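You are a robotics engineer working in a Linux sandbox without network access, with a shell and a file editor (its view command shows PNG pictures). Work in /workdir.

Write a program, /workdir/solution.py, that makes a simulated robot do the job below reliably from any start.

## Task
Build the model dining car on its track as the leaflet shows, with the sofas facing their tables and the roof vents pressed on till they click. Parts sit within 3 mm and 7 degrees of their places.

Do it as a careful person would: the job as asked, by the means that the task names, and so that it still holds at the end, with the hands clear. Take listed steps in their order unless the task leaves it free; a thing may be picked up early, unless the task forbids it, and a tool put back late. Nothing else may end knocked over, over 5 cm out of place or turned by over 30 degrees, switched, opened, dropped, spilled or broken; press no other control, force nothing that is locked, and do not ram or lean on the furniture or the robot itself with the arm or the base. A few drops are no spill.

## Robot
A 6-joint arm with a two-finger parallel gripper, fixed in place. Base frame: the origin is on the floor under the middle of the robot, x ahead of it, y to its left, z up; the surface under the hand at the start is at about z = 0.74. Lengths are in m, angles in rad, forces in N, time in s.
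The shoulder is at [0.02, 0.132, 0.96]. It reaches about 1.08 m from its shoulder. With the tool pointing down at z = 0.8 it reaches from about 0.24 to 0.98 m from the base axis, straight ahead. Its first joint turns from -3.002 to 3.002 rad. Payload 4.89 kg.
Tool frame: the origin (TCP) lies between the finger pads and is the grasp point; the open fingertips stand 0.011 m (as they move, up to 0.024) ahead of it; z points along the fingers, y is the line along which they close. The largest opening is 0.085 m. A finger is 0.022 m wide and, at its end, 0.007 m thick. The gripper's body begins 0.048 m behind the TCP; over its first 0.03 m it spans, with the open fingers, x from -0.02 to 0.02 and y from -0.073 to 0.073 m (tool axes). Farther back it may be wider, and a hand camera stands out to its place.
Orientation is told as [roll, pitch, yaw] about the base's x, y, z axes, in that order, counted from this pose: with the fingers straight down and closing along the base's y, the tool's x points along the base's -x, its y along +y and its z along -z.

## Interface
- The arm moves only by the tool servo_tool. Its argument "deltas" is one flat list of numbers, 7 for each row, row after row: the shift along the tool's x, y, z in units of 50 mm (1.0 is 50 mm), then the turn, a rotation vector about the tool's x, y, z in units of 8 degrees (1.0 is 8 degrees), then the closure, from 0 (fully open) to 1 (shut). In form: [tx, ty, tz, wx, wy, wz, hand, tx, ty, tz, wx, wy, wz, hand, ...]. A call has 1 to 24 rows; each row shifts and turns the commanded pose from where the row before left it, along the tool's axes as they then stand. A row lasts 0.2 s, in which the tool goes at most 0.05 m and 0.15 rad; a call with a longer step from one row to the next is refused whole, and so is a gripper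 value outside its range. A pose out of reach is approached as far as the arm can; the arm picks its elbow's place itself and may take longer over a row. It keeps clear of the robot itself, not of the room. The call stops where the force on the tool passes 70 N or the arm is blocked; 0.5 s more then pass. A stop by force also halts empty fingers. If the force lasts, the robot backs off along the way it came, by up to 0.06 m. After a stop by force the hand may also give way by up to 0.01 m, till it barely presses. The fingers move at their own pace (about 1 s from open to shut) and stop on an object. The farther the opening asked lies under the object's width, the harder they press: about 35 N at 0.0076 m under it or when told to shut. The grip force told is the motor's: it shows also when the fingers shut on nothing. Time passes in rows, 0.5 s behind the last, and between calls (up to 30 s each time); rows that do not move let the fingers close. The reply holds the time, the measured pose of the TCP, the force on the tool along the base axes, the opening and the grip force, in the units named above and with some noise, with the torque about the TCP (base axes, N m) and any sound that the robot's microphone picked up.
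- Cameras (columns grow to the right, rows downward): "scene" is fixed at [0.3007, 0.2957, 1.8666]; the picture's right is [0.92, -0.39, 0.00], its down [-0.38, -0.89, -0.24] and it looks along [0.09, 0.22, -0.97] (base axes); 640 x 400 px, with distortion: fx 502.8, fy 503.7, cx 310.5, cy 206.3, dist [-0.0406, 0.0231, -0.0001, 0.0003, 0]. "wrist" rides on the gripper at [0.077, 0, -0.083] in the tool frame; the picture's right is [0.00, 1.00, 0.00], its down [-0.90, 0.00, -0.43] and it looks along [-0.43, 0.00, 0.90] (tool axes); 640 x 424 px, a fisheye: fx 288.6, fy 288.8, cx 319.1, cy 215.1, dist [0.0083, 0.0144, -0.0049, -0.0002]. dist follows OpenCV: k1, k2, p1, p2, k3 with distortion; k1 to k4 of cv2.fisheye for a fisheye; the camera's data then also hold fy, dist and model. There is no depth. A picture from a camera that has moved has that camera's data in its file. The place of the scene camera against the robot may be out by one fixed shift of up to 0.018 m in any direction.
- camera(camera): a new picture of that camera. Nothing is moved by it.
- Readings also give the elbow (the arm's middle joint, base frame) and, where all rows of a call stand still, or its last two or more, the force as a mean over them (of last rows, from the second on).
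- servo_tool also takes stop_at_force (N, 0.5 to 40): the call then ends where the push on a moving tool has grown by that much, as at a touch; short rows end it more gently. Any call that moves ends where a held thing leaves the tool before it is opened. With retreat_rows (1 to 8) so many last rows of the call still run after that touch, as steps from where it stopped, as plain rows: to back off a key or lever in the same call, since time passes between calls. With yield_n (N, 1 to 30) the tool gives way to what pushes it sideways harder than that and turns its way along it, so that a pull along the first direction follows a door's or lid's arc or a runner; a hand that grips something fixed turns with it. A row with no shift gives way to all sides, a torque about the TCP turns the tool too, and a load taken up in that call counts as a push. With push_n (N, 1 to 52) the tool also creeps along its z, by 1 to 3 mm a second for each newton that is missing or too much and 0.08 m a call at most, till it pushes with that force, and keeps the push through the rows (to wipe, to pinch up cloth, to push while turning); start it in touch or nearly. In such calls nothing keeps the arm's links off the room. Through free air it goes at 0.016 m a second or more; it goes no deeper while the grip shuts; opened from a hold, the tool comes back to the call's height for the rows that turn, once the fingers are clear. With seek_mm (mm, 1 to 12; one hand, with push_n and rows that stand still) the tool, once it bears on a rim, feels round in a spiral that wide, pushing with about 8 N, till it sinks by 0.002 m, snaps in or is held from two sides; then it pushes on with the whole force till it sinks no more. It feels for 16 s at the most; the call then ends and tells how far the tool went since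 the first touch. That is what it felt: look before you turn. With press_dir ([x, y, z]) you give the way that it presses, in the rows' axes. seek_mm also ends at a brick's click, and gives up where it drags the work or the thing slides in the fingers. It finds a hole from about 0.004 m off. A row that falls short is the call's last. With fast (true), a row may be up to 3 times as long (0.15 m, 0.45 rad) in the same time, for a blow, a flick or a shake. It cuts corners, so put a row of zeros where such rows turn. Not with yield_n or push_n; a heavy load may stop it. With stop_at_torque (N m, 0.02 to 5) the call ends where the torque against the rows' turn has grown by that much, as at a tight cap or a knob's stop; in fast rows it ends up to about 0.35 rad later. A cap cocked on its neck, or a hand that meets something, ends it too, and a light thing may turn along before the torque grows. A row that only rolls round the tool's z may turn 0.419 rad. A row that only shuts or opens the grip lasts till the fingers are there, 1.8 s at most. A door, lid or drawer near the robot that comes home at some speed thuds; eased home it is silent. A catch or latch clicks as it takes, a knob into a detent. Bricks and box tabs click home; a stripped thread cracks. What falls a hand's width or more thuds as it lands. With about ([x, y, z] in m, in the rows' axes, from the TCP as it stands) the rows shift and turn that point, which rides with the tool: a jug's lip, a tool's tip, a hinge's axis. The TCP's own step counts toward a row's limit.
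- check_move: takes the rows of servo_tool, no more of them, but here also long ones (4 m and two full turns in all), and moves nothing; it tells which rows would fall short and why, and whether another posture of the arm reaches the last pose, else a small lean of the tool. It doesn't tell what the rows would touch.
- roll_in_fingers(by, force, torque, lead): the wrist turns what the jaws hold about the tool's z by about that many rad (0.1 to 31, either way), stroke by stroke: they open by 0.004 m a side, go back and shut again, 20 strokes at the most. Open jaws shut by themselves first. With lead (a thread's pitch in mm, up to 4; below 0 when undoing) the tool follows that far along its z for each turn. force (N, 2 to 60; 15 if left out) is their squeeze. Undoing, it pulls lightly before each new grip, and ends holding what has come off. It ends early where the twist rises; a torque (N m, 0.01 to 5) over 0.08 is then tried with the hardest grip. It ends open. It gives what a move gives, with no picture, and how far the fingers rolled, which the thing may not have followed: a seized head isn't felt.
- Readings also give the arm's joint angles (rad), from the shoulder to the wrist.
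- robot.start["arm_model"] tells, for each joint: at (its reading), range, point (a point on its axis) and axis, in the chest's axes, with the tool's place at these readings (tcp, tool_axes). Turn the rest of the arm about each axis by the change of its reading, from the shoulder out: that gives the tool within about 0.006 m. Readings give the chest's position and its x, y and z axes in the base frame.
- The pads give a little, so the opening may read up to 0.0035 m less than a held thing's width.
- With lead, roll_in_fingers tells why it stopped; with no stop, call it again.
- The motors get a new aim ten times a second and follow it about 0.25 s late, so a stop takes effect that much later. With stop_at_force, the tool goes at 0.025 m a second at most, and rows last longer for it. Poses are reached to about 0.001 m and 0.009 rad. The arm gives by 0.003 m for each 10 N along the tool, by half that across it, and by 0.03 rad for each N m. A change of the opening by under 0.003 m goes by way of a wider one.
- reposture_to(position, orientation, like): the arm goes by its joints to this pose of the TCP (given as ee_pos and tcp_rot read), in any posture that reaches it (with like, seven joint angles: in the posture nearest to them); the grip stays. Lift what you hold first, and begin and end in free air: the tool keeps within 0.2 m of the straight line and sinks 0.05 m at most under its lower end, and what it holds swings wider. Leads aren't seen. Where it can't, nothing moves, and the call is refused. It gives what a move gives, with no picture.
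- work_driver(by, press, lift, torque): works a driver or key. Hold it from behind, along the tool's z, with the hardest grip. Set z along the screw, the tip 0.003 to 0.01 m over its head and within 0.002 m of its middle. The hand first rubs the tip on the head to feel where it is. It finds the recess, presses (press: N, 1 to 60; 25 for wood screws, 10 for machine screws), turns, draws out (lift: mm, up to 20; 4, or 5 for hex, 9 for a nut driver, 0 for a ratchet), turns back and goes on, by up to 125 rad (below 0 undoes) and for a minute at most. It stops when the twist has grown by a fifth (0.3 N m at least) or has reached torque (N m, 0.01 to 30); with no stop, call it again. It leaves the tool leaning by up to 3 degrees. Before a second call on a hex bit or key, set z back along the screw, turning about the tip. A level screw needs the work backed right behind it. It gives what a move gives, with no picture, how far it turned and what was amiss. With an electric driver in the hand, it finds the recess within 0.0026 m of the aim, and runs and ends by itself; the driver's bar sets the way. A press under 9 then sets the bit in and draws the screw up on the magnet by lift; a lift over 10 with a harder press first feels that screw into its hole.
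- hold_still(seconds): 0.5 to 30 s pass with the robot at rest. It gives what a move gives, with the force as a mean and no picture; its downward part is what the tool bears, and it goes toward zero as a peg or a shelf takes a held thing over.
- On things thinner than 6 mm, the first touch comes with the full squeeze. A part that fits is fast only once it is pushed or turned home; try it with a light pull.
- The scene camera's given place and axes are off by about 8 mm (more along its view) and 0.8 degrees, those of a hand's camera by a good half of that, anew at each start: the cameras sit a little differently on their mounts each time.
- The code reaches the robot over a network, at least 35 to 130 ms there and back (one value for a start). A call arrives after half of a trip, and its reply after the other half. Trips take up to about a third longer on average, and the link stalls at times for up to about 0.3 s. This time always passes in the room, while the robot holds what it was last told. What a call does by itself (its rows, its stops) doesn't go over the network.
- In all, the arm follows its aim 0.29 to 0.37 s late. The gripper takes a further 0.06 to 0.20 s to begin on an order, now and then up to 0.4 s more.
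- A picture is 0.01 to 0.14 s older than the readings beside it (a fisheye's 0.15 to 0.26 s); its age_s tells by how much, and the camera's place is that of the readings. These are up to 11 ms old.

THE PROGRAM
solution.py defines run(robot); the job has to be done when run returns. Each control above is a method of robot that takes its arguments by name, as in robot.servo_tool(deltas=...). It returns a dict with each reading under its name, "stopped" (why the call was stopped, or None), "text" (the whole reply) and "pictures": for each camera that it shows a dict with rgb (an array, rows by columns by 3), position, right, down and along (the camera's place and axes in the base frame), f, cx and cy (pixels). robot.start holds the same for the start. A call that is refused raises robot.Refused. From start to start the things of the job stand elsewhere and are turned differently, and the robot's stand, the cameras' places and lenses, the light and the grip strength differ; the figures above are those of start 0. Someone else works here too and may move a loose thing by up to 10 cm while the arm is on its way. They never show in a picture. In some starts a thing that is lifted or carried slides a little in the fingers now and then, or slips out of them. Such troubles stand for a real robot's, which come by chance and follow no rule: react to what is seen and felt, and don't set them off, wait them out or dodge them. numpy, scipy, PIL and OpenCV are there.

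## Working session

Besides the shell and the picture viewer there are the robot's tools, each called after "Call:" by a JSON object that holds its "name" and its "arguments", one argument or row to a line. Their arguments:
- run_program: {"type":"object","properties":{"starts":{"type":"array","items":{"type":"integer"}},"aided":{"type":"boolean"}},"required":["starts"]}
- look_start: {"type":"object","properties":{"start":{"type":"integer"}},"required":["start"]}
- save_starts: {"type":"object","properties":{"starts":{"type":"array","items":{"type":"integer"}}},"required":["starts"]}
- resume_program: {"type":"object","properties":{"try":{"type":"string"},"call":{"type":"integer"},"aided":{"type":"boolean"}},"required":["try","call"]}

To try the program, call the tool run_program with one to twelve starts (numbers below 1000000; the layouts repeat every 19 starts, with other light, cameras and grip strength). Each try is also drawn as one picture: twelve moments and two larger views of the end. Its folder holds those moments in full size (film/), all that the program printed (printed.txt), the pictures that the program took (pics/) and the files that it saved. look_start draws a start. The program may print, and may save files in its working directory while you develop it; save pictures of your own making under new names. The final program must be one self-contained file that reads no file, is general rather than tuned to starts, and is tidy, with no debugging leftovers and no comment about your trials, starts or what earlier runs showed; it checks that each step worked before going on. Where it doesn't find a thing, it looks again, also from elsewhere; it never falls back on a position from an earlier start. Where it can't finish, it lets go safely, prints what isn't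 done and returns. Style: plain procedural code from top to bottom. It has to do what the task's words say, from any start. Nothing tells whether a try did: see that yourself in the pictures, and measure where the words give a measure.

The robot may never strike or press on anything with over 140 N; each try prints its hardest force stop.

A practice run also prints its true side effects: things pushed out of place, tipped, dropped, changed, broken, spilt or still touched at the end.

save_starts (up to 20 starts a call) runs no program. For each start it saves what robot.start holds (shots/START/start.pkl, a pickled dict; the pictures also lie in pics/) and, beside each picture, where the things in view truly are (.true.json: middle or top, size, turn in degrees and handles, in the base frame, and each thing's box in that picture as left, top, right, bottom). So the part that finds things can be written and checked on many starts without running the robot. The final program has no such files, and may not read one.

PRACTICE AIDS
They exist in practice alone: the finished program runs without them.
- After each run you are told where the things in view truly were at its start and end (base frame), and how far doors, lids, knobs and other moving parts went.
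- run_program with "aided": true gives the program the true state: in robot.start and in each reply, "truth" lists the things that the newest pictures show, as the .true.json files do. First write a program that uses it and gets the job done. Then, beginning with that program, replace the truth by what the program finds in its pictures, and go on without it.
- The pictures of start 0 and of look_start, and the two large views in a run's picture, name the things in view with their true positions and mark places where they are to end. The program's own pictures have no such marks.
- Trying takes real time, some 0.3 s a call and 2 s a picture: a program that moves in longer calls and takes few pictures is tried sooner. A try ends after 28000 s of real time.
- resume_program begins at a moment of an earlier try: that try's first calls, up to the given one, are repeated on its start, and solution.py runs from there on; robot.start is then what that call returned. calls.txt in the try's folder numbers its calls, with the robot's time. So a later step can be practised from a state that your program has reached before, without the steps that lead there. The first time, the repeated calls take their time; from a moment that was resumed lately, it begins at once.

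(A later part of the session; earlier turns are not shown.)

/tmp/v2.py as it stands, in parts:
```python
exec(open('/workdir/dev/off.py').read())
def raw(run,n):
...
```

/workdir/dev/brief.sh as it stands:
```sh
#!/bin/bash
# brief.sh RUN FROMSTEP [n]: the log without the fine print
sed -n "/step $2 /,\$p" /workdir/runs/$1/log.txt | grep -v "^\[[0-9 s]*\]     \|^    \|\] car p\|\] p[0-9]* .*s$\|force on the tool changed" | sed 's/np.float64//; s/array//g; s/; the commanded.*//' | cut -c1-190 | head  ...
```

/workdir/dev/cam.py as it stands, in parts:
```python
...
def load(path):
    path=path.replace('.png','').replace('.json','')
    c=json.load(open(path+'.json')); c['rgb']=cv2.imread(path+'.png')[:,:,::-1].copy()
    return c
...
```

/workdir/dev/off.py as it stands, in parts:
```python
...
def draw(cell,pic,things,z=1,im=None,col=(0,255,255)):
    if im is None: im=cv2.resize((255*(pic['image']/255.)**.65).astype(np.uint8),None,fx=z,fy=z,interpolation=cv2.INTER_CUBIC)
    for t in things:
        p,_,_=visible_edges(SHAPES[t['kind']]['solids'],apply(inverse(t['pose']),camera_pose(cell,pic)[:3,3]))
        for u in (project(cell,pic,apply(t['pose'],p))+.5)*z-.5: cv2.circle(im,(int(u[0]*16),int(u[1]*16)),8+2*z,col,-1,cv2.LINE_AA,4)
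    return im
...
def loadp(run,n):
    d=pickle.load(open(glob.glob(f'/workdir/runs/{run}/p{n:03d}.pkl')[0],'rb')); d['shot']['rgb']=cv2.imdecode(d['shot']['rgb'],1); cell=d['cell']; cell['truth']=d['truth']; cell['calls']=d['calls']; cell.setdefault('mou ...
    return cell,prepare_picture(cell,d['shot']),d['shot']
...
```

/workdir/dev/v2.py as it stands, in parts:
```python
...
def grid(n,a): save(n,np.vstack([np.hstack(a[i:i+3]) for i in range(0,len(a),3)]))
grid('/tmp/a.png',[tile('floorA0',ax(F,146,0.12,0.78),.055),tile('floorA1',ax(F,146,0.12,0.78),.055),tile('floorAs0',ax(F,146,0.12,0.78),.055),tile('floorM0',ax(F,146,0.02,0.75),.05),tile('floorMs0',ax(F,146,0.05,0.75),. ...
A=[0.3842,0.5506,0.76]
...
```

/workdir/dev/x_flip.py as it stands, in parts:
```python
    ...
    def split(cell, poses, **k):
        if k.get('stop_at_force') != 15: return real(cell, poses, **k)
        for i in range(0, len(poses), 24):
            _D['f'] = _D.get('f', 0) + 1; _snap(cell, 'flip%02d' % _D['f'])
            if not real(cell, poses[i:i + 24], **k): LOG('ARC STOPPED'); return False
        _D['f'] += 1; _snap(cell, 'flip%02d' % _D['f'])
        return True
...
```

Call:
{"name": "run_program", "arguments": {
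  "starts": [145,147,151,158,159,160,161,162,163,164,165,166],
  "aided": true
}}

```text
start 145: the program ran to its end; ended at 1295 s after 606 calls; force stops 0; side effects: none; picture: runs/043_start145/film.png
truly, at the start (base frame, m): bogie middle [0.179, 0.637, 0.755], turned -41.0 degrees; bogie middle [0.488, 0.336, 0.755], turned -126.0 degrees; carriage floor middle [0.354, 0.51, 0.781], turned -50.0 degrees; model sofa middle [0.288, 0.759, 0.754], turned 34.0 degrees; model sofa middle [0.19, 0.731, 0.754], turned -173.0 degrees; model sofa middle [0.333, 0.433, 0.754], turned 50.0 degrees; model sofa middle [0.701, 0.396, 0.754], turned 126.0 degrees; model table middle [0.184, 0.831, 0.75], turned -9.0 degrees; model table middle [0.499, 0.882, 0.75], turned 33.0 degrees; model counter middle [0.228, 0.504, 0.759], turned 76.0 degrees; carriage end middle [0.62, 0.396, 0.765], turned -26.0 degrees; carriage end middle [0.738, 0.226, 0.765], turned -165.0 degrees; window wall middle [0.286, 0.849, 0.771], turned -45.0 degrees; window wall middle [0.322, 0.884, 0.771], turned -45.0 degrees; carriage roof middle [0.601, 0.595, 0.748], turned 139.0 degrees; roof vent middle [0.601, 0.266, 0.747], turned 31.0 degrees
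truly, at the end (base frame, m): carriage floor middle [0.436, 0.576, 0.824], turned -45.0 degrees; carriage end middle [0.536, 0.478, 0.818], turned -45.0 degrees; carriage end middle [0.337, 0.674, 0.818], turned 135.0 degrees; window wall middle [0.419, 0.56, 0.818], turned -45.0 degrees; carriage roof middle [0.436, 0.577, 0.85], turned 135.0 degrees; roof vent middle [0.339, 0.673, 0.866], turned -15.0 degrees; roof vent middle [0.534, 0.479, 0.866], turned 126.0 degrees; track plinth middle [0.435, 0.576, 0.756], turned -45.0 degrees; slotted rack middle [0.304, 0.867, 0.75], turned -45.0 degrees; leaflet middle [0.735, 0.737, 0.873], turned -48.0 degrees
The sofa: it slipped out of the fingers.
The wall: it is not where it was.
The wall: it slipped out of the fingers.
The dining car is built.

start 147: the program ran to its end; ended at 1222 s after 564 calls; force stops 0; side effects: none; picture: runs/043_start147/film.png
truly, at the start (base frame, m): bogie middle [0.165, 0.542, 0.755], turned -5.0 degrees; bogie middle [0.64, 0.163, 0.755], turned -31.0 degrees; carriage floor middle [0.368, 0.359, 0.781], turned -46.0 degrees; model sofa middle [0.244, 0.578, 0.754], turned -70.0 degrees; model sofa middle [0.065, 0.59, 0.754], turned -92.0 degrees; model sofa middle [0.794, 0.228, 0.754], turned -125.0 degrees; model sofa middle [0.372, 0.222, 0.754], turned 50.0 degrees; model table middle [0.171, 0.702, 0.75], turned -34.0 degrees; model table middle [0.386, 0.625, 0.75], turned 176.0 degrees; model counter middle [0.45, 0.765, 0.759], turned 85.0 degrees; carriage end middle [0.613, 0.297, 0.765], turned 153.0 degrees; carriage end middle [0.585, 0.048, 0.765], turned -5.0 degrees; window wall middle [0.24, 0.743, 0.771], turned -45.0 degrees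; window wall middle [0.275, 0.778, 0.771], turned -45.0 degrees; carriage roof middle [0.555, 0.484, 0.748], turned -45.0 degrees; roof vent middle [0.557, 0.171, 0.747], turned -171.0 degrees
truly, at the end (base frame, m): carriage floor middle [0.436, 0.434, 0.824], turned -45.0 degrees; carriage end middle [0.535, 0.336, 0.818], turned -45.0 degrees; carriage end middle [0.337, 0.533, 0.818], turned 135.0 degrees; window wall middle [0.419, 0.418, 0.818], turned -45.0 degrees; carriage roof middle [0.436, 0.434, 0.85], turned -45.0 degrees; roof vent middle [0.533, 0.337, 0.866], turned -36.0 degrees; roof vent middle [0.338, 0.531, 0.866], turned -163.0 degrees; track plinth middle [0.435, 0.435, 0.756], turned -45.0 degrees; slotted rack middle [0.257, 0.76, 0.75], turned -45.0 degrees; leaflet middle [0.685, 0.625, 0.873], turned -30.0 degrees
The bogie: it could not be taken.
The bogie: it slipped out of the fingers.
The wall: it is not where it was.
The wall: it slipped out of the fingers.
The dining car is built.

start 151: the program ran to its end; ended at 1643 s after 724 calls; force stops 0; side effects: none; picture: runs/043_start151/film.png
truly, at the start (base frame, m): bogie middle [0.215, 0.69, 0.755], turned 68.0 degrees; bogie middle [0.542, 0.301, 0.755], turned 79.0 degrees; carriage floor middle [0.356, 0.452, 0.781], turned 133.0 degrees; model sofa middle [0.139, 0.967, 0.754], turned -47.0 degrees; model sofa middle [0.077, 0.768, 0.754], turned 71.0 degrees; model sofa middle [0.488, 0.197, 0.754], turned 93.0 degrees; model sofa middle [0.396, 0.294, 0.754], turned -128.0 degrees; model table middle [0.125, 0.817, 0.75], turned -96.0 degrees; model table middle [0.145, 0.652, 0.75], turned 150.0 degrees; model counter middle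 [0.121, 0.574, 0.759], turned -141.0 degrees; carriage end middle [0.624, 0.442, 0.765], turned -180.0 degrees; carriage end middle [0.68, 0.127, 0.765], turned -146.0 degrees; window wall middle [0.26, 0.829, 0.771], turned -44.0 degrees; window wall middle [0.295, 0.865, 0.771], turned -44.0 degrees; carriage roof middle [0.567, 0.622, 0.748], turned -46.0 degrees; roof vent middle [0.709, 0.416, 0.747], turned -105.0 degrees
truly, at the end (base frame, m): carriage floor middle [0.399, 0.542, 0.824], turned 135.0 degrees; carriage end middle [0.498, 0.443, 0.818], turned -45.0 degrees; carriage end middle [0.301, 0.64, 0.818], turned 135.0 degrees; window wall middle [0.382, 0.525, 0.818], turned -45.0 degrees; carriage roof middle [0.399, 0.542, 0.85], turned -45.0 degrees; roof vent middle [0.302, 0.639, 0.866], turned -179.0 degrees; roof vent middle [0.497, 0.445, 0.866], turned 68.0 degrees; track plinth middle [0.4, 0.541, 0.756], turned -45.0 degrees; slotted rack middle [0.278, 0.847, 0.75], turned -44.0 degrees; leaflet middle [0.591, 0.826, 0.873], turned -42.0 degrees
The bogie: it slipped out of the fingers.
The sofa: it could not be taken.
The wall: it is not where it was.
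The wall: it slipped out of the fingers.
The wall: it could not be taken.
The wall: it could not be taken.
The wall: it could not be taken.
The dining car is built.

start 158: the program ran to its end; ended at 1091 s after 527 calls; force stops 0; side effects: none; picture: runs/043_start158/film.png
truly, at the start (base frame, m): bogie middle [0.139, 0.509, 0.755], turned -67.0 degrees; bogie middle [0.397, 0.172, 0.755], turned 51.0 degrees; carriage floor middle [0.289, 0.36, 0.781], turned -44.0 degrees; model sofa middle [0.236, 0.615, 0.754], turned -96.0 degrees; model sofa middle [0.171, 0.627, 0.754], turned -43.0 degrees; model sofa middle [0.508, 0.138, 0.754], turned -85.0 degrees; model sofa middle [0.682, 0.208, 0.754], turned -141.0 degrees; model table middle [0.171, 0.37, 0.75], turned -155.0 degrees; model table middle [-0.029, 0.576, 0.75], turned 128.0 degrees; model counter middle [0.143, 0.694, 0.759], turned -16.0 degrees; carriage end middle [0.598, 0.266, 0.765], turned -68.0 degrees; carriage end middle [0.622, 0.095, 0.765], turned 165.0 degrees; window wall middle [0.216, 0.757, 0.771], turned -44.0 degrees; window wall middle [0.251, 0.793, 0.771], turned -44.0 degrees; carriage roof middle [0.477, 0.504, 0.748], turned -38.0 degrees; roof vent middle [0.522, 0.225, 0.747], turned 61.0 degrees
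truly, at the end (base frame, m): bogie middle [0.286, 0.514, 0.776], turned 135.0 degrees; bogie middle [0.443, 0.355, 0.776], turned 135.0 degrees; carriage floor middle [0.365, 0.434, 0.824], turned -45.0 degrees; model sofa middle [0.397, 0.401, 0.807], turned 135.0 degrees; model sofa middle [0.332, 0.467, 0.807], turned -46.0 degrees; model sofa middle [0.297, 0.504, 0.807], turned 134.0 degrees; model table middle [0.416, 0.383, 0.803], turned -45.0 degrees; model table middle [0.315, 0.486, 0.803], turned -45.0 degrees; model counter middle [0.365, 0.434, 0.812], turned -46.0 degrees; carriage end middle [0.463, 0.335, 0.818], turned -44.0 degrees; carriage end middle [0.267, 0.533, 0.818], turned 134.0 degrees; window wall middle [0.348, 0.417, 0.818], turned -45.0 degrees; carriage roof middle [0.365, 0.434, 0.85], turned -45.0 degrees; roof vent middle [0.462, 0.337, 0.866], turned 166.0 degrees; roof vent middle [0.268, 0.532, 0.866], turned -168.0 degrees; track plinth middle [0.364, 0.435, 0.756], turned -45.0 degrees
The sofa: it slipped out of the fingers.
The wall: it is not where it was.
The wall: it slipped out of the fingers.
The dining car is built.

start 159: the program ran to its end; ended at 2160 s after 905 calls; force stops 0; side effects: none; picture: runs/043_start159/film.png
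truly, at the start (base frame, m): bogie middle [0.154, 0.586, 0.755], turned -92.0 degrees; bogie middle [0.511, 0.247, 0.755], turned 162.0 degrees; carriage floor middle [0.35, 0.421, 0.781], turned -45.0 degrees; model sofa middle [0.246, 0.668, 0.754], turned -71.0 degrees; model sofa middle [0.029, 0.713, 0.754], turned -76.0 degrees; model sofa middle [0.382, 0.302, 0.754], turned 35.0 degrees; model sofa middle [0.63, 0.134, 0.754], turned -124.0 degrees; model table middle [0.399, 0.876, 0.75], turned -84.0 degrees; model table middle [0.305, 0.948, 0.75], turned -21.0 degrees; model counter middle [0.399, 0.664, 0.759], turned 161.0 degrees; carriage end middle [0.593, 0.333, 0.765], turned -93.0 degrees; carriage end middle [0.83, 0.435, 0.765], turned 95.0 degrees; window wall middle [0.251, 0.797, 0.771], turned -45.0 degrees; window wall middle [0.286, 0.832, 0.771], turned -45.0 degrees; carriage roof middle [0.596, 0.53, 0.748], turned 129.0 degrees; roof vent middle [0.698, 0.279, 0.747], turned 37.0 degrees
truly, at the end (base frame, m): bogie middle [0.31, 0.545, 0.774], turned 136.0 degrees; bogie middle [0.514, 0.427, 0.776], turned -47.0 degrees; carriage floor middle [0.356, 0.421, 0.769], turned -44.0 degrees; model sofa middle [0.279, 0.436, 0.758], turned -89.0 degrees; model sofa middle [0.245, 0.481, 0.758], turned 108.0 degrees; model sofa middle [0.366, 0.381, 0.758], turned 112.0 degrees; model sofa middle [0.408, 0.352, 0.758], turned -73.0 degrees; model table middle [0.375, 0.361, 0.75], turned -77.0 degrees; model table middle [0.282, 0.474, 0.75], turned -69.0 degrees; model counter middle [0.357, 0.411, 0.751], turned 110.0 degrees; carriage end middle [0.461, 0.328, 0.769], turned -45.0 degrees; carriage end middle [0.259, 0.521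, 0.769], turned 136.0 degrees; window wall middle [0.439, 0.668, 0.753], turned -91.0 degrees; window wall middle [0.349, 0.414, 0.792], turned -47.0 degrees; carriage roof middle [0.597, 0.53, 0.748], turned 129.0 degrees; roof vent middle [0.698, 0.279, 0.747], turned 37.0 degrees
The bogie: it could not be taken.
The bogie: it slipped out of the fingers.
The sofa: it slipped out of the fingers.
The sofa: it could not be taken.
The sofa: it slipped out of the fingers.
The wall: it is not where it was.
The wall: it slipped out of the fingers.
The wall: it slipped out of the fingers.
The wall: it did not come to bear on the ends.
The wall: it slipped out of the fingers.
The wall: it is still under the car.
The wall: it is still under the car.
The wall: it is still under the car.
The wall: it is still under the car.
The wall: it could not be taken.
The wall: it is still under the car.
The wall: it is still under the car.
The wall: it is still under the car.
Not finished: the wall could not be put in its place. Not in place: wall, roof, vent, vent

start 160: the program ran to its end; ended at 2113 s after 1079 calls; force stops 0; side effects: none; picture: runs/043_start160/film.png
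truly, at the start (base frame, m): bogie middle [0.334, 0.638, 0.755], turned 154.0 degrees; bogie middle [0.664, 0.175, 0.755], turned 60.0 degrees; carriage floor middle [0.442, 0.37, 0.781], turned -48.0 degrees; model sofa middle [0.153, 0.8, 0.754], turned 116.0 degrees; model sofa middle [0.288, 0.763, 0.754], turned -143.0 degrees; model sofa middle [0.916, 0.35, 0.754], turned -16.0 degrees; model sofa middle [0.753, 0.33, 0.754], turned 64.0 degrees; model table middle [0.204, 0.623, 0.75], turned 168.0 degrees; model table middle [0.165, 0.584, 0.75], turned 53.0 degrees; model counter middle [0.281, 0.483, 0.759], turned -122.0 degrees; carriage end middle [0.79, 0.205, 0.765], turned -106.0 degrees; carriage end middle [0.837, 0.385, 0.765], turned 169.0 degrees; window wall middle [0.363, 0.802, 0.771], turned -42.0 degrees; window wall middle [0.396, 0.839, 0.771], turned -42.0 degrees; carriage roof middle [0.656, 0.535, 0.748], turned -46.0 degrees; roof vent middle [0.718, 0.125, 0.747], turned 105.0 degrees
truly, at the end (base frame, m): bogie middle [0.465, 0.553, 0.776], turned 134.0 degrees; bogie middle [0.621, 0.392, 0.776], turned 134.0 degrees; carriage floor middle [0.471, 0.371, 0.781], turned -45.0 degrees; model sofa middle [0.153, 0.8, 0.754], turned 116.0 degrees; model sofa middle [0.288, 0.763, 0.754], turned -143.0 degrees; model sofa middle [0.916, 0.35, 0.754], turned -16.0 degrees; model sofa middle [0.753, 0.33, 0.754], turned 64.0 degrees; model table middle [0.204, 0.623, 0.75], turned 168.0 degrees; model table middle [0.165, 0.584, 0.75], turned 53.0 degrees; model counter middle [0.281, 0.483, 0.759], turned -122.0 degrees; carriage end middle [0.79, 0.205, 0.765], turned -106.0 degrees; carriage end middle [0.837, 0.385,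 0.765], turned 169.0 degrees; window wall middle [0.363, 0.802, 0.771], turned -42.0 degrees; window wall middle [0.396, 0.839, 0.771], turned -42.0 degrees; carriage roof middle [0.656, 0.535, 0.748], turned -46.0 degrees; roof vent middle [0.718, 0.125, 0.747], turned 105.0 degrees
The floor: it slipped out of the fingers.
The floor: it would not go in.
The floor: it would not go in.
The floor: it would not go in.
The floor: it would not go in.
The floor: it would not go in.
The floor: it would not go in.
The floor: it would not go in.
The floor: it would not go in.
The floor: it would not go in.
The floor: it would not go in.
The floor: it would not go in.
The floor: it would not go in.
The floor: it would not go in.
Not finished: the floor could not be put in its place. Not in place: floor, counter, table, table, sofa, sofa, sofa, sofa, end, end, wall, wall, roof, vent, vent

start 161: the program ran to its end; ended at 1096 s after 503 calls; force stops 0; side effects: none; picture: runs/043_start161/film.png
truly, at the start (base frame, m): bogie middle [0.131, 0.547, 0.755], turned -155.0 degrees; bogie middle [0.628, 0.101, 0.755], turned 68.0 degrees; carriage floor middle [0.326, 0.291, 0.781], turned -43.0 degrees; model sofa middle [0.172, 0.485, 0.754], turned 77.0 degrees; model sofa middle [0.094, 0.747, 0.754], turned 50.0 degrees; model sofa middle [0.747, 0.28, 0.754], turned -4.0 degrees; model sofa middle [0.369, 0.363, 0.754], turned -88.0 degrees; model table middle [0.022, 0.63, 0.75], turned -80.0 degrees; model table middle [0.299, 0.446, 0.75], turned 102.0 degrees; model counter middle [0.356, 0.839, 0.759], turned 58.0 degrees; carriage end middle [0.841, 0.404, 0.765], turned -138.0 degrees; carriage end middle [0.717, 0.218, 0.765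], turned -167.0 degrees; window wall middle [0.265, 0.727, 0.771], turned -43.0 degrees; window wall middle [0.299, 0.764, 0.771], turned -43.0 degrees; carriage roof middle [0.558, 0.466, 0.748], turned -43.0 degrees; roof vent middle [0.502, 0.113, 0.747], turned 104.0 degrees
truly, at the end (base frame, m): bogie middle [0.514, 0.355, 0.776], turned 135.0 degrees; carriage floor middle [0.435, 0.434, 0.824], turned -45.0 degrees; model sofa middle [0.402, 0.467, 0.807], turned -45.0 degrees; model sofa middle [0.366, 0.504, 0.807], turned 135.0 degrees; model sofa middle [0.504, 0.364, 0.807], turned -45.0 degrees; model sofa middle [0.467, 0.402, 0.807], turned 135.0 degrees; model table middle [0.384, 0.485, 0.803], turned 135.0 degrees; model table middle [0.485, 0.383, 0.803], turned 135.0 degrees; model counter middle [0.435, 0.434, 0.812], turned -46.0 degrees; carriage end middle [0.336, 0.534, 0.818], turned 135.0 degrees; carriage end middle [0.533, 0.335, 0.818], turned -45.0 degrees; window wall middle [0.451, 0.451, 0.818], turned -45.0 degrees; window wall middle [0.459, 0.46, 0.781], turned -46.0 degrees; carriage roof middle [0.558, 0.466, 0.748], turned -43.0 degrees; roof vent middle [0.502, 0.113, 0.747], turned 104.0 degrees; roof vent middle [0.558, 0.075, 0.747], turned 10.0 degrees
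The bogie: it slipped out of the fingers.
The counter: it could not be taken.
The wall: it is not where it was.
The wall: it slipped out of the fingers.
Not finished: no wall was found. Not in place: wall, roof, vent, vent

start 162: the program ran to its end; ended at 1206 s after 550 calls; force stops 0; side effects: none; picture: runs/043_start162/film.png
truly, at the start (base frame, m): bogie middle [0.152, 0.445, 0.755], turned -53.0 degrees; bogie middle [0.539, 0.109, 0.755], turned -107.0 degrees; carriage floor middle [0.346, 0.302, 0.781], turned -50.0 degrees; model sofa middle [0.12, 0.644, 0.754], turned 82.0 degrees; model sofa middle [0.057, 0.492, 0.754], turned 4.0 degrees; model sofa middle [0.668, 0.01, 0.754], turned 133.0 degrees; model sofa middle [0.735, 0.238, 0.754], turned -65.0 degrees; model table middle [0.16, 0.585, 0.75], turned 77.0 degrees; model table middle [0.298, 0.238, 0.75], turned 51.0 degrees; model counter middle [0.061, 0.576, 0.759], turned 130.0 degrees; carriage end middle [0.655, 0.078, 0.765], turned 168.0 degrees; carriage end middle [0.678, 0.304, 0.765], turned 78.0 degrees; window wall middle [0.212, 0.722, 0.771], turned -41.0 degrees; window wall middle [0.245, 0.759, 0.771], turned -41.0 degrees; carriage roof middle [0.441, 0.513, 0.748], turned -46.0 degrees; roof vent middle [0.573, 0.375, 0.747], turned -151.0 degrees
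truly, at the end (base frame, m): carriage floor middle [0.399, 0.399, 0.824], turned -45.0 degrees; carriage end middle [0.3, 0.498, 0.818], turned 134.0 degrees; carriage end middle [0.498, 0.3, 0.818], turned -44.0 degrees; window wall middle [0.382, 0.382, 0.818], turned -45.0 degrees; carriage roof middle [0.399, 0.4, 0.85], turned -45.0 degrees; roof vent middle [0.497, 0.302, 0.866], turned -102.0 degrees; roof vent middle [0.302, 0.496, 0.866], turned 56.0 degrees; track plinth middle [0.4, 0.4, 0.756], turned -45.0 degrees; slotted rack middle [0.231, 0.742, 0.75], turned -41.0 degrees; leaflet middle [0.622, 0.599, 0.873], turned -42.0 degrees
The floor: it slipped out of the fingers.
The counter: it slipped out of the fingers.
The wall: it slipped out of the fingers.
The dining car is built.

start 163: the program ran to its end; ended at 1674 s after 741 calls; force stops 0; side effects: none; picture: runs/043_start163/film.png
truly, at the start (base frame, m): bogie middle [-0.013, 0.617, 0.755], turned 167.0 degrees; bogie middle [0.429, 0.19, 0.755], turned -57.0 degrees; carriage floor middle [0.252, 0.407, 0.781], turned -48.0 degrees; model sofa middle [0.106, 0.671, 0.754], turned 94.0 degrees; model sofa middle [0.186, 0.628, 0.754], turned 116.0 degrees; model sofa middle [0.706, 0.232, 0.754], turned -93.0 degrees; model sofa middle [0.621, 0.079, 0.754], turned 73.0 degrees; model table middle [0.385, 0.792, 0.75], turned 159.0 degrees; model table middle [0.115, 0.578, 0.75], turned 49.0 degrees; model counter middle [0.145, 0.405, 0.759], turned -101.0 degrees; carriage end middle [0.631, 0.259, 0.765], turned 62.0 degrees; carriage end middle [0.522, 0.14, 0.765], turned -31.0 degrees; window wall middle [0.198, 0.734, 0.771], turned -48.0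 degrees; window wall middle [0.235, 0.767, 0.771], turned -48.0 degrees; carriage roof middle [0.517, 0.463, 0.748], turned -51.0 degrees; roof vent middle [0.472, 0.089, 0.747], turned -162.0 degrees
truly, at the end (base frame, m): carriage floor middle [0.365, 0.434, 0.824], turned -44.0 degrees; carriage end middle [0.464, 0.336, 0.818], turned -45.0 degrees; carriage end middle [0.265, 0.532, 0.818], turned 134.0 degrees; window wall middle [0.348, 0.417, 0.818], turned -44.0 degrees; carriage roof middle [0.364, 0.435, 0.85], turned -44.0 degrees; roof vent middle [0.463, 0.338, 0.866], turned -26.0 degrees; roof vent middle [0.267, 0.531, 0.866], turned -6.0 degrees; track plinth middle [0.364, 0.435, 0.756], turned -45.0 degrees; slotted rack middle [0.217, 0.75, 0.75], turned -48.0 degrees; leaflet middle [0.631, 0.617, 0.873], turned -41.0 degrees
The sofa: it slipped out of the fingers.
The wall: it slipped out of the fingers.
The dining car is built.

start 164: the program ran to its end; ended at 1195 s after 530 calls; force stops 0; side effects: none; picture: runs/043_start164/film.png
truly, at the start (base frame, m): bogie middle [0.179, 0.637, 0.755], turned -41.0 degrees; bogie middle [0.488, 0.336, 0.755], turned -126.0 degrees; carriage floor middle [0.354, 0.51, 0.781], turned -50.0 degrees; model sofa middle [0.288, 0.759, 0.754], turned 34.0 degrees; model sofa middle [0.19, 0.731, 0.754], turned -173.0 degrees; model sofa middle [0.333, 0.433, 0.754], turned 50.0 degrees; model sofa middle [0.701, 0.396, 0.754], turned 126.0 degrees; model table middle [0.184, 0.831, 0.75], turned -9.0 degrees; model table middle [0.499, 0.882, 0.75], turned 33.0 degrees; model counter middle [0.228, 0.504, 0.759], turned 76.0 degrees; carriage end middle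 [0.62, 0.396, 0.765], turned -26.0 degrees; carriage end middle [0.738, 0.226, 0.765], turned -165.0 degrees; window wall middle [0.286, 0.849, 0.771], turned -45.0 degrees; window wall middle [0.322, 0.884, 0.771], turned -45.0 degrees; carriage roof middle [0.601, 0.595, 0.748], turned 139.0 degrees; roof vent middle [0.601, 0.266, 0.747], turned 31.0 degrees
truly, at the end (base frame, m): bogie middle [0.514, 0.497, 0.776], turned -45.0 degrees; carriage floor middle [0.435, 0.576, 0.824], turned -45.0 degrees; model sofa middle [0.402, 0.609, 0.807], turned -45.0 degrees; model sofa middle [0.365, 0.646, 0.807], turned 135.0 degrees; model sofa middle [0.468, 0.543, 0.807], turned 135.0 degrees; model sofa middle [0.504, 0.507, 0.807], turned -45.0 degrees; model table middle [0.485, 0.525, 0.803], turned -45.0 degrees; model table middle [0.385, 0.627, 0.803], turned -45.0 degrees; model counter middle [0.435, 0.576, 0.812], turned 135.0 degrees; carriage end middle [0.336, 0.675, 0.818], turned 135.0 degrees; carriage end middle [0.533, 0.477, 0.818], turned -45.0 degrees; window wall middle [0.452, 0.593, 0.818], turned -45.0 degrees; window wall middle [0.46, 0.597, 0.781], turned -45.0 degrees; carriage roof middle [0.601, 0.595, 0.748], turned 139.0 degrees; roof vent middle [0.601, 0.266, 0.747], turned 31.0 degrees; roof vent middle [0.581, 0.303, 0.747], turned 17.0 degrees
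The table: it slipped out of the fingers.
The wall: it is not where it was.
The wall: it slipped out of the fingers.
Not finished: no wall was found. Not in place: wall, roof, vent, vent

start 165: the program ran to its end; ended at 1061 s after 515 calls; force stops 0; side effects: none; picture: runs/043_start165/film.png
truly, at the start (base frame, m): bogie middle [0.263, 0.636, 0.755], turned 112.0 degrees; bogie middle [0.785, 0.241, 0.755], turned 92.0 degrees; carriage floor middle [0.412, 0.435, 0.781], turned -45.0 degrees; model sofa middle [0.311, 0.43, 0.754], turned 11.0 degrees; model sofa middle [0.136, 0.728, 0.754], turned 80.0 degrees; model sofa middle [0.575, 0.213, 0.754], turned 112.0 degrees; model sofa middle [0.4, 0.35, 0.754], turned 35.0 degrees; model table middle [0.304, 0.709, 0.75], turned 108.0 degrees; model table middle [0.208, 0.548, 0.75], turned -154.0 degrees; model counter middle [0.168, 0.62, 0.759], turned 156.0 degrees; carriage end middle [0.826, 0.381, 0.765], turned -82.0 degrees; carriage end middle [0.702, 0.359, 0.765], turned -19.0 degrees; window wall middle [0.322, 0.799, 0.771], turned -47.0 degrees; window wall middle [0.359, 0.833, 0.771], turned -47.0 degrees; carriage roof middle [0.593, 0.577, 0.748], turned -42.0 degrees; roof vent middle [0.685, 0.232, 0.747], turned 31.0 degrees
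truly, at the end (base frame, m): carriage floor middle [0.505, 0.505, 0.824], turned -45.0 degrees; carriage end middle [0.406, 0.603, 0.818], turned 134.0 degrees; window wall middle [0.487, 0.488, 0.818], turned -45.0 degrees; carriage roof middle [0.504, 0.505, 0.85], turned -45.0 degrees; roof vent middle [0.408, 0.602, 0.866], turned -12.0 degrees; roof vent middle [0.602, 0.407, 0.866], turned 158.0 degrees; track plinth middle [0.506, 0.506, 0.756], turned -45.0 degrees; leaflet middle [0.634, 0.769, 0.873], turned -46.0 degrees; slotted rack middle [0.341, 0.816, 0.75], turned -47.0 degrees
The end: it slipped out of the fingers.
The wall: it is not where it was.
The wall: it slipped out of the fingers.
The dining car is built.

start 166: the program ran to its end; ended at 1097 s after 560 calls; force stops 0; side effects: none; picture: runs/043_start166/film.png
truly, at the start (base frame, m): bogie middle [0.165, 0.542, 0.755], turned -5.0 degrees; bogie middle [0.64, 0.163, 0.755], turned -31.0 degrees; carriage floor middle [0.368, 0.359, 0.781], turned -46.0 degrees; model sofa middle [0.244, 0.578, 0.754], turned -70.0 degrees; model sofa middle [0.065, 0.59, 0.754], turned -92.0 degrees; model sofa middle [0.794, 0.228, 0.754], turned -125.0 degrees; model sofa middle [0.372, 0.222, 0.754], turned 50.0 degrees; model table middle [0.171, 0.702, 0.75], turned -34.0 degrees; model table middle [0.386, 0.625, 0.75], turned 176.0 degrees; model counter middle [0.45, 0.765, 0.759], turned 85.0 degrees; carriage end middle [0.613, 0.297, 0.765], turned 153.0 degrees; carriage end middle [0.585, 0.048, 0.765], turned -5.0 degrees; window wall middle [0.24, 0.743, 0.771], turned -45.0 degrees; window wall middle [0.275, 0.778, 0.771], turned -45.0 degrees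; carriage roof middle [0.555, 0.484, 0.748], turned -45.0 degrees; roof vent middle [0.557, 0.171, 0.747], turned -171.0 degrees
truly, at the end (base frame, m): carriage floor middle [0.435, 0.435, 0.824], turned -45.0 degrees; carriage end middle [0.534, 0.336, 0.818], turned -44.0 degrees; carriage end middle [0.336, 0.533, 0.818], turned 136.0 degrees; window wall middle [0.419, 0.418, 0.818], turned -45.0 degrees; carriage roof middle [0.435, 0.434, 0.85], turned -45.0 degrees; roof vent middle [0.533, 0.338, 0.866], turned -39.0 degrees; roof vent middle [0.338, 0.532, 0.866], turned -167.0 degrees; track plinth middle [0.435, 0.435, 0.756], turned -45.0 degrees; slotted rack middle [0.257, 0.76, 0.75], turned -45.0 degrees; leaflet middle [0.685, 0.625, 0.873], turned -30.0 degrees
The floor: it slipped out of the fingers.
The wall: it is not where it was.
The wall: it slipped out of the fingers.
The dining car is built.
```

```bash
cd /workdir; cp -r dev/src dev/src_043; awk '/===== step 0/{f=1} f' runs/043_start160/log.txt | cut -c1-210 | head -75
```

```text
[26 57s] ===== step 0 bogie (112, 0, 21, 0) real 68
[29 64s] p014 [ 664.  177.  868. -165.] 1.5s
[29 64s] found bogie [663.52 175.94 739.98  60.09] tilt 0 TRUE d [ 0.5 -0.9 -2.3] yaw 60.0 tilt 0
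[29 64s] grip of 24 0.1s ('fit', [60.0, 0.0], 46, 57, array([ 0.  ,  0.  , 30.55]), 'cost 1.5', 'stretch 517')
[38 80s] pick p015 gap 45.9 F [-0.07 -0.26  0.54] [-0.5   0.    0.37  0.   -0.    0.  ] TRUE d [ 0.4 -0.8 -2.3] yaw 60.0 tilt 0
[41 87s] in hand p016 [ 0.43  0.23  0.03 -0.11  0.52  0.45] gap 45.9  TRUE d [ 1.07 -0.34  3.13] tilt 0
[41 87s] car p016
[43 90s] hover [-0.24 -0.02 12.27 -0.12  1.49  3.05] TRUE d [ 0.6  0.2 -2.5] yaw 135.0 tilt 0
[44 92s]      [-0.24 -0.02 12.27 -0.12  1.49  3.05] F [-0.03  0.04 -0.42] M [-0.03  0.   -0.03] 
[45 94s]      [-0.31 -0.01  6.07 -2.12  1.48  3.06] F [ 0.21 -0.64 -1.5 ] M [-0.01 -0.02 -0.01] stop
[46 96s]      [-0.1  -0.22  4.87 -2.12  1.48  3.06] F [ 0.49 -0.78 -0.9 ] M [ 0.    0.   -0.03] stop
[47 97s]      [-0.1  -0.22  4.57 -2.12  1.48  3.06] F [ 0.78 -0.78 -1.  ] M [-0.04 -0.03 -0.02] stop
[47 97s] lower -> 4.57
[49 99s] in hand p017 [ 0.03 -0.    0.03 -0.02  0.57 -0.1 ] gap 45.9  TRUE d [ 0.12 -0.55  2.81] tilt 0
[49 99s] car p017
[51 102s] hover [-0.12  0.48 12.24 -0.13  0.92 -4.85] TRUE d [ 1.2 -0.  -2.5] yaw 135.0 tilt 0
[52 103s]      [-0.12  0.48 12.24 -0.13  0.92 -4.85] F [ 0.12 -0.12 -0.47] M [ 0.01 -0.01  0.01] 
[53 106s]      [-0.12 -0.65  5.54 -0.13  0.92 -4.85] F [ 0.35  0.78 -1.3 ] M [ 0.03 -0.01 -0.02] stop
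[54 109s]      [-0.19 -0.72  0.34 -0.13  0.92 -4.85] F [ 0.14 -0.28  0.4 ] M [ 0.03 -0.03  0.01] stop
[54 109s] lower -> 0.34
[57 113s] car p018
[57 113s] CHECK p018 bogie True vs seat [-0.47 -0.63 -4.6 ] TRUE d [ 1.2 -0.5 -2.3] yaw 135.0 tilt 0
[57 113s] ===== step 1 bogie (-112, 0, 21, 0) real 123
[61 120s] p019 [ 333.  638.  867. -118.] 0.4s
[61 120s] found bogie [332.8  638.23 739.98 154.06] tilt 0 TRUE d [ 1.2 -0.2 -2.3] yaw 154.0 tilt 0
[61 120s] grip of 24 0.0s ('fit', [-26.0, -0.0], 46, 57, array([ 0.  ,  0.  , 30.55]), 'cost 1.5', 'stretch 583')
[68 134s] pick p020 gap 45.9 F [ 0.02 -0.09  1.73] [-0.08  0.    0.77  0.   -0.01  0.  ] TRUE d [ 1.   0.7 -2.3] yaw 154.0 tilt 0
[71 139s] in hand p021 [-0.26  0.25  0.01 -0.03  0.43 -0.31] gap 45.9  TRUE d [-0.86  0.29  2.22] tilt 0
[71 139s] car p021
[72 140s] hover [ 0.53  0.11 12.39  2.02 -1.59 -2.6 ] TRUE d [ 0.6 -0.5 -2.7] yaw 135.0 tilt 0
[73 142s]      [ 0.46  0.18 12.39  2.02 -1.59 -2.6 ] F [-0.04 -0.03 -0.34] M [-0.01  0.02 -0.01] 
[74 146s]      [-0.32 -0.03  0.19  2.02 -1.59 -2.6 ] F [ 0.21  0.07 -0.2 ] M [0.02 0.04 0.03] stop
[74 146s] lower -> 0.19
[77 150s] car p022
[77 150s] CHECK p022 bogie True vs seat [-0.39  0.04 -0.68] TRUE d [ 0.3 -1.1 -2.3] yaw 135.0 tilt 0
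[77 150s] ===== step 2 floor (0, 0, 43, 0) real 155
[80 156s] p023 [ 443.  371.  946. -140.] 0.5s
[80 156s] found floor [441.56 370.89 739.98 131.85] tilt 0 TRUE d [ 0.4 -0.9 -0.5] yaw -48.0 tilt 0
[80 156s] grip of 40 0.0s ('fit', [-48.0, 0.0], 58, 69, array([ 0.  ,  0.  , 21.24]), 'cost 1.4', 'stretch 417')
[87 170s] pick p024 gap 58.0 F [ 0.03 -0.18  0.1 ] [ 0.24  0.   -0.02  0.   -3.    0.  ] TRUE d [ 1.2  0.2 -0.5] yaw -48.0 tilt 0
[87 170s] TEST DROP floor [512.17 442.27 804.23 -45.85] track [  0.22 -39.97  64.25] 9 10
[89 175s] MISHAP floor it slipped out of the fingers (next t04) tool [539.9  471.38 825.7  134.91] line ['insert', 'travel', 'partial', 'set_opening', 'g', 'g', 'follow', 'note_reading', 'note_reading']
[98 196s] p028 [505. 389. 990. -10.] 0.8s
[98 196s] p028 [505. 389. 990. -10.] 0.6s
[98 196s] p028 [505. 389. 990. -10.] 0.6s
[98 196s] LOCATE p025-028 30s [539.67 471.55 804.48 -45.09] -> (array([469.21, 394.87, 739.98, -37.19]), 'tilt 0', np.float64(2.083922419016361), 'TRUE d [ 0.8 -0.9 -0.5] yaw -37.0 tilt 0')
[98 196s] found floor [469.21 394.87 739.98 -37.19] tilt 0 TRUE d [ 0.8 -0.9 -0.5] yaw -37.0 tilt 0
[98 196s] grip of 40 0.0s ('fit', [-37.0, -0.0], 58, 69, array([ 0.  ,  0.  , 21.24]), 'cost 1.3', 'stretch 455')
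[107 225s] pick p029 gap 57.9 F [-0.22 -0.36  1.93] [-0.28  0.    0.08  0.    0.    0.  ] TRUE d [ 0.1 -0.5 -0.5] yaw -37.0 tilt 0
[109 228s] in hand p030 [ 0.06  0.24  0.11 -0.   -0.52  1.36] gap 57.9  TRUE d [-0.61 -0.91  0.33] tilt 1
[109 228s] car p030
[110 230s] hover [-0.19 -0.01 13.1  -2.   -0.52 -2.26] TRUE d [-0.1 -0.9 -0.6] yaw -45.0 tilt 0
[111 232s]      [-0.26 -0.08 13.1  -2.   -0.52 -2.26] F [ 0.04  0.18 -1.12] M [0.01 0.01 0.01] 
[112 235s]      [-0.33  0.13  8.4  -2.   -0.52 -2.26] F [-0.06  0.3  -1.31] M [ 0.01 -0.01  0.01] 
[113 236s]      [-0.72  0.41  7.29 -2.    4.48 -1.26] F [0.28 0.57 0.4 ] M [0.04 0.21 0.03] stop
[113 236s] lower -> 7.29
[115 238s] in hand p031 [-0.03  0.    0.09  0.07  0.74 -0.08] gap 57.9  TRUE d [-0.25 -0.08  0.25] tilt 0
[115 238s] car p031
[116 240s] hover [ 1.   -0.35 12.31  1.93 -8.78 -3.17] TRUE d [0.6 0.  0.2] yaw -45.0 tilt 0
[117 242s]      [ 0.82 -0.35 12.31  1.93 -6.78 -3.17] F [-0.01 -0.09 -1.31] M [0.   0.01 0.  ] 
[118 244s]      [ 0.7  -0.28  8.21  1.93 -4.78 -1.17] F [-0.07 -0.21 -1.4 ] M [0.04 0.06 0.03] stop
[118 244s] lower -> 8.21
[120 246s] in hand p032 [-0.02  0.    0.06  0.03  1.15  0.16] gap 57.9  TRUE d [-0.51  0.45  0.17] tilt 0
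[120 246s] car p032
[121 248s] hover [-0.63  0.35 12.54 -2.1   1.37 -2.34] TRUE d [ 0.3 -0.9 -0. ] yaw -45.0 tilt 0
[122 250s]      [-0.63  0.35 12.54 -2.1   1.37 -2.34] F [-0.07  0.11 -1.38] M [ 0.01  0.04 -0.01] 
[123 253s]      [-0.46  0.07  7.24 -2.11  6.37  0.66] F [ 0.28 -0.28  0.5 ] M [0.01 0.13 0.07] stop
[123 253s] lower -> 7.24
[125 254s] in hand p033 [-0.02 -0.    0.05  0.09 -0.   -0.21] gap 57.9  TRUE d [-0.56 -0.42  0.01] tilt 0
[125 254s] car p033
[126 257s] hover [ 0.08  0.36 13.3   1.83 -5.63  5.88] TRUE d [ 0.2 -0.6  0.2] yaw -45.0 tilt 0
[127 258s]      [ 0.01  0.29 13.3   1.83 -5.63  5.88] F [-0.09 -0.05 -1.34] M [ 0.02  0.01 -0.03] 
[128 261s]      [ 2.2   0.36  8.4   1.83 -5.63  5.88] F [-0.13 -0.09 -1.17] M [ 0.01  0.04 -0.01] 
[129 262s]      [ 1.1   0.29  7.79  1.83 -3.63  5.87] F [ 0.42  0.28 -0.5 ] M [-0.02  0.12  0.  ] stop
[129 262s] lower -> 7.79
```

```bash
cd /workdir; for r in 161 164; do dev/brief.sh 043_start$r 13 22 | cut -c1-190; done
```

```text
[397 827s] ===== step 13 wall (0, -23.55, 53, 0) real 660
[404 845s] TEST: BELIEVED RACK SHIFTED from [282.41 745.18 740.58 137.18]
[406 848s] RACK p085 [255.8  813.75 740.58 120.88] -> [282.47 745.19 740.58 137.2 ]
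[406 848s] MISHAP wall it is not where it was (next t18) tool [ 277.42  826.27  938.6  -108.49] line ['g', 'g', 'find_part']
[413 866s] found wall [299.24 763.58 746.58 137.2 ] tilt 0 TRUE d [-0.2  0.4 -0.4] yaw -43.0 tilt 0
[413 866s] grip of 20 0.0s ('fit', [-223.0, 0.0], 4, 15, ([ 0.  ,  0.  , 55.19]), 'cost 1.5', 'stretch 694')
[422 881s] pick p089 gap 3.7 F [ 0.1  -0.22 -0.32] [ 0.58  0.    0.03  0.   -5.    0.  ] TRUE d [ 0.   0.8 -0.4] yaw -43.0 tilt 0
[423 885s] TEST DROP wall [462.53 461.27 868.03 -45.16] track [  0.04  38.02 127.45] 26 29
[425 889s] MISHAP wall it slipped out of the fingers (next t19) tool [442.12 443.17 933.3  -45.13] line ['insert', 'travel', 'partial', 'set_opening', 'g', 'g', 'follow', 'note_reading', 'no
[442 930s] LOCATE p092-095 22s [442.69 442.44 878.09 -45.13] -> None
[451 954s] LOCATE p096-099 23s [364.8  363.81 740.58 -45.06] -> None
[460 977s] LOCATE p100-103 26s [555.93 554.51 740.58 -45.06] -> None
[470 1006s] LOCATE p104-107 27s [138.87 675.19 740.58 -45.06] -> None
[480 1033s] LOCATE p108-111 25s [675.67 137.19 740.58 -45.06] -> None
[491 1061s] LOCATE p112-115 26s [365.31 830.5  740.58 -45.06] -> None
[502 1089s] LOCATE p116-119 28s [831.49 363.29 740.58 -45.06] -> None
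[503 1096s] fix [ 5.07 -0.81  1.32 -3.53 -3.15  3.25] [ 0.52 -0.13  0.  ] [ 76.83   0.02 -83.06] table 740.58 real 904
[431 923s] ===== step 13 wall (0, -23.55, 53, 0) real 714
[440 945s] found wall [321.86 884.57 746.41 134.87] tilt 0 TRUE d [ 0.1 -0.6 -0.2] yaw -45.0 tilt 0
[440 945s] grip of 20 0.0s ('fit', [-225.0, 0.0], 4, 15, ([56.  ,  0.  , 55.19]), 'cost 10.5', 'stretch 791')
[447 959s] pick p095 gap 3.7 F [-0.02 -0.1   0.01] [-0.28  0.   -1.    0.   -2.    0.  ] TRUE d [-0.1  0.7 -0.2] yaw -45.0 tilt 1
[448 962s] TEST DROP wall [455.59 597.22 879.41 -45.08] track [ -0.37  29.33 139.  ] 25 27
[449 966s] SOUND thud
[450 967s] MISHAP wall it slipped out of the fingers (next t20) tool [469.31 531.31 932.1  -45.18] line ['insert', 'travel', 'partial', 'set_opening', 'g', 'g', 'follow', 'note_reading', 'no
[466 1005s] LOCATE p098-101 23s [429.8  571.53 878.02 -45.18] -> None
[474 1029s] LOCATE p102-105 26s [364.47 505.45 740.41 -44.96] -> None
[482 1051s] LOCATE p106-109 26s [555.27 696.49 740.41 -44.96] -> None
[490 1078s] LOCATE p110-113 25s [138.   816.44 740.41 -44.96] -> None
[499 1104s] LOCATE p114-117 25s [675.74 279.37 740.41 -44.96] -> None
[517 1159s] LOCATE p118-124 46s [364.17 972.14 740.41 -44.96] -> None
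[529 1191s] LOCATE p125-128 24s [831.16 505.74 740.41 -44.96] -> None
[530 1195s] fix [-4.67 -0.6   4.66 -4.87  1.24 -0.46] [ 0.61 -0.19  0.  ] [ 76.98   0.06 -83.16] table 740.41 real 962
```

```bash
cd /workdir; cat /tmp/v2.py; cat > /tmp/v4.py <<'E'
exec(open('/workdir/dev/off.py').read())
ims=[]
for a in sys.argv[3:]:
    r,n=a.split(':'); c,p,_=loadp(f'{sys.argv[1]}_start{r}',int(n)); im=draw(c,p,[t for t in c['things'] if t['kind'] in sys.argv[2].split(',')]); cv2.putText(im,a,(10,20),0,.6,(255,255,0),2); ims.append(im)
grid('/tmp/a.png',ims,3)
E
OMP_NUM_THREADS=1 python /tmp/v4.py 043 bogie 160:22 160:25 160:26 160:27 160:28 160:30; cp /tmp/a.png /tmp/b.png;  OMP_NUM_THREADS=1 python /tmp/v4.py 043 x 161:92 161:93 161:94 161:95 164:98 164:99 164:100 164:101 164:106; python - <<'E'
import pickle
for n in (22,25,30,60):
    d=pickle.load(open(f'/workdir/runs/043_start160/p{n:03d}.pkl','rb')); print(n,[(x['centre'],x['yaw'],x['tilt']) for x in d['truth'] if x['name']=='bogie'],[t['pose'][:3,3].round(1) for t in d['cell']['things'] if t['kind'] in('bogie','track')])
for r,n in ((161,93),(164,99)):
    d=pickle.load(open(f'/workdir/runs/043_start{r}/p{n:03d}.pkl','rb')); print(n,[(x['centre'],x['yaw'],x['tilt']) for x in d['truth'] if 'wall' in x['name']])
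E
```

```text
exec(open('/workdir/dev/off.py').read())
def raw(run,n):
    c,p,_=loadp(run,n); im=(255*(p['image']/255.)**.65).astype(np.uint8); cv2.putText(im,f'{run[4:]} p{n}',(10,20),0,.6,(255,255,0),2); return im
if __name__=='__main__':
    grid('/tmp/a.png',[raw(sys.argv[1]+'_start'+a.split(':')[0],int(a.split(':')[1])) for a in sys.argv[2:]],3)
22 [([0.461, 0.549, 0.776], 135.0, 0), ([0.62, 0.391, 0.776], 135.0, 0)] [array([540.2, 470.7, 740. ]), array([619.5, 391.6, 761. ]), array([460.7, 550. , 761.2])]
25 [([0.465, 0.553, 0.776], 134.0, 0), ([0.621, 0.392, 0.776], 134.0, 0)] [array([540.2, 470.7, 740. ]), array([619.5, 391.6, 761. ]), array([460.9, 549.8, 761. ])]
30 [([0.465, 0.553, 0.776], 134.0, 0), ([0.621, 0.392, 0.776], 134.0, 0)] [array([540.2, 470.7, 740. ]), array([619.5, 391.6, 761. ]), array([460.9, 549.8, 761. ])]
60 [([0.465, 0.553, 0.776], 134.0, 0), ([0.621, 0.392, 0.776], 134.0, 0)] [array([540.2, 470.7, 740. ]), array([619.5, 391.6, 761. ]), array([460.9, 549.8, 761. ])]
93 [([0.451, 0.451, 0.818], -45.0, 0), ([0.459, 0.46, 0.781], -46.0, 8)]
99 [([0.452, 0.593, 0.818], -45.0, 0), ([0.46, 0.597, 0.781], -45.0, 4)]
```

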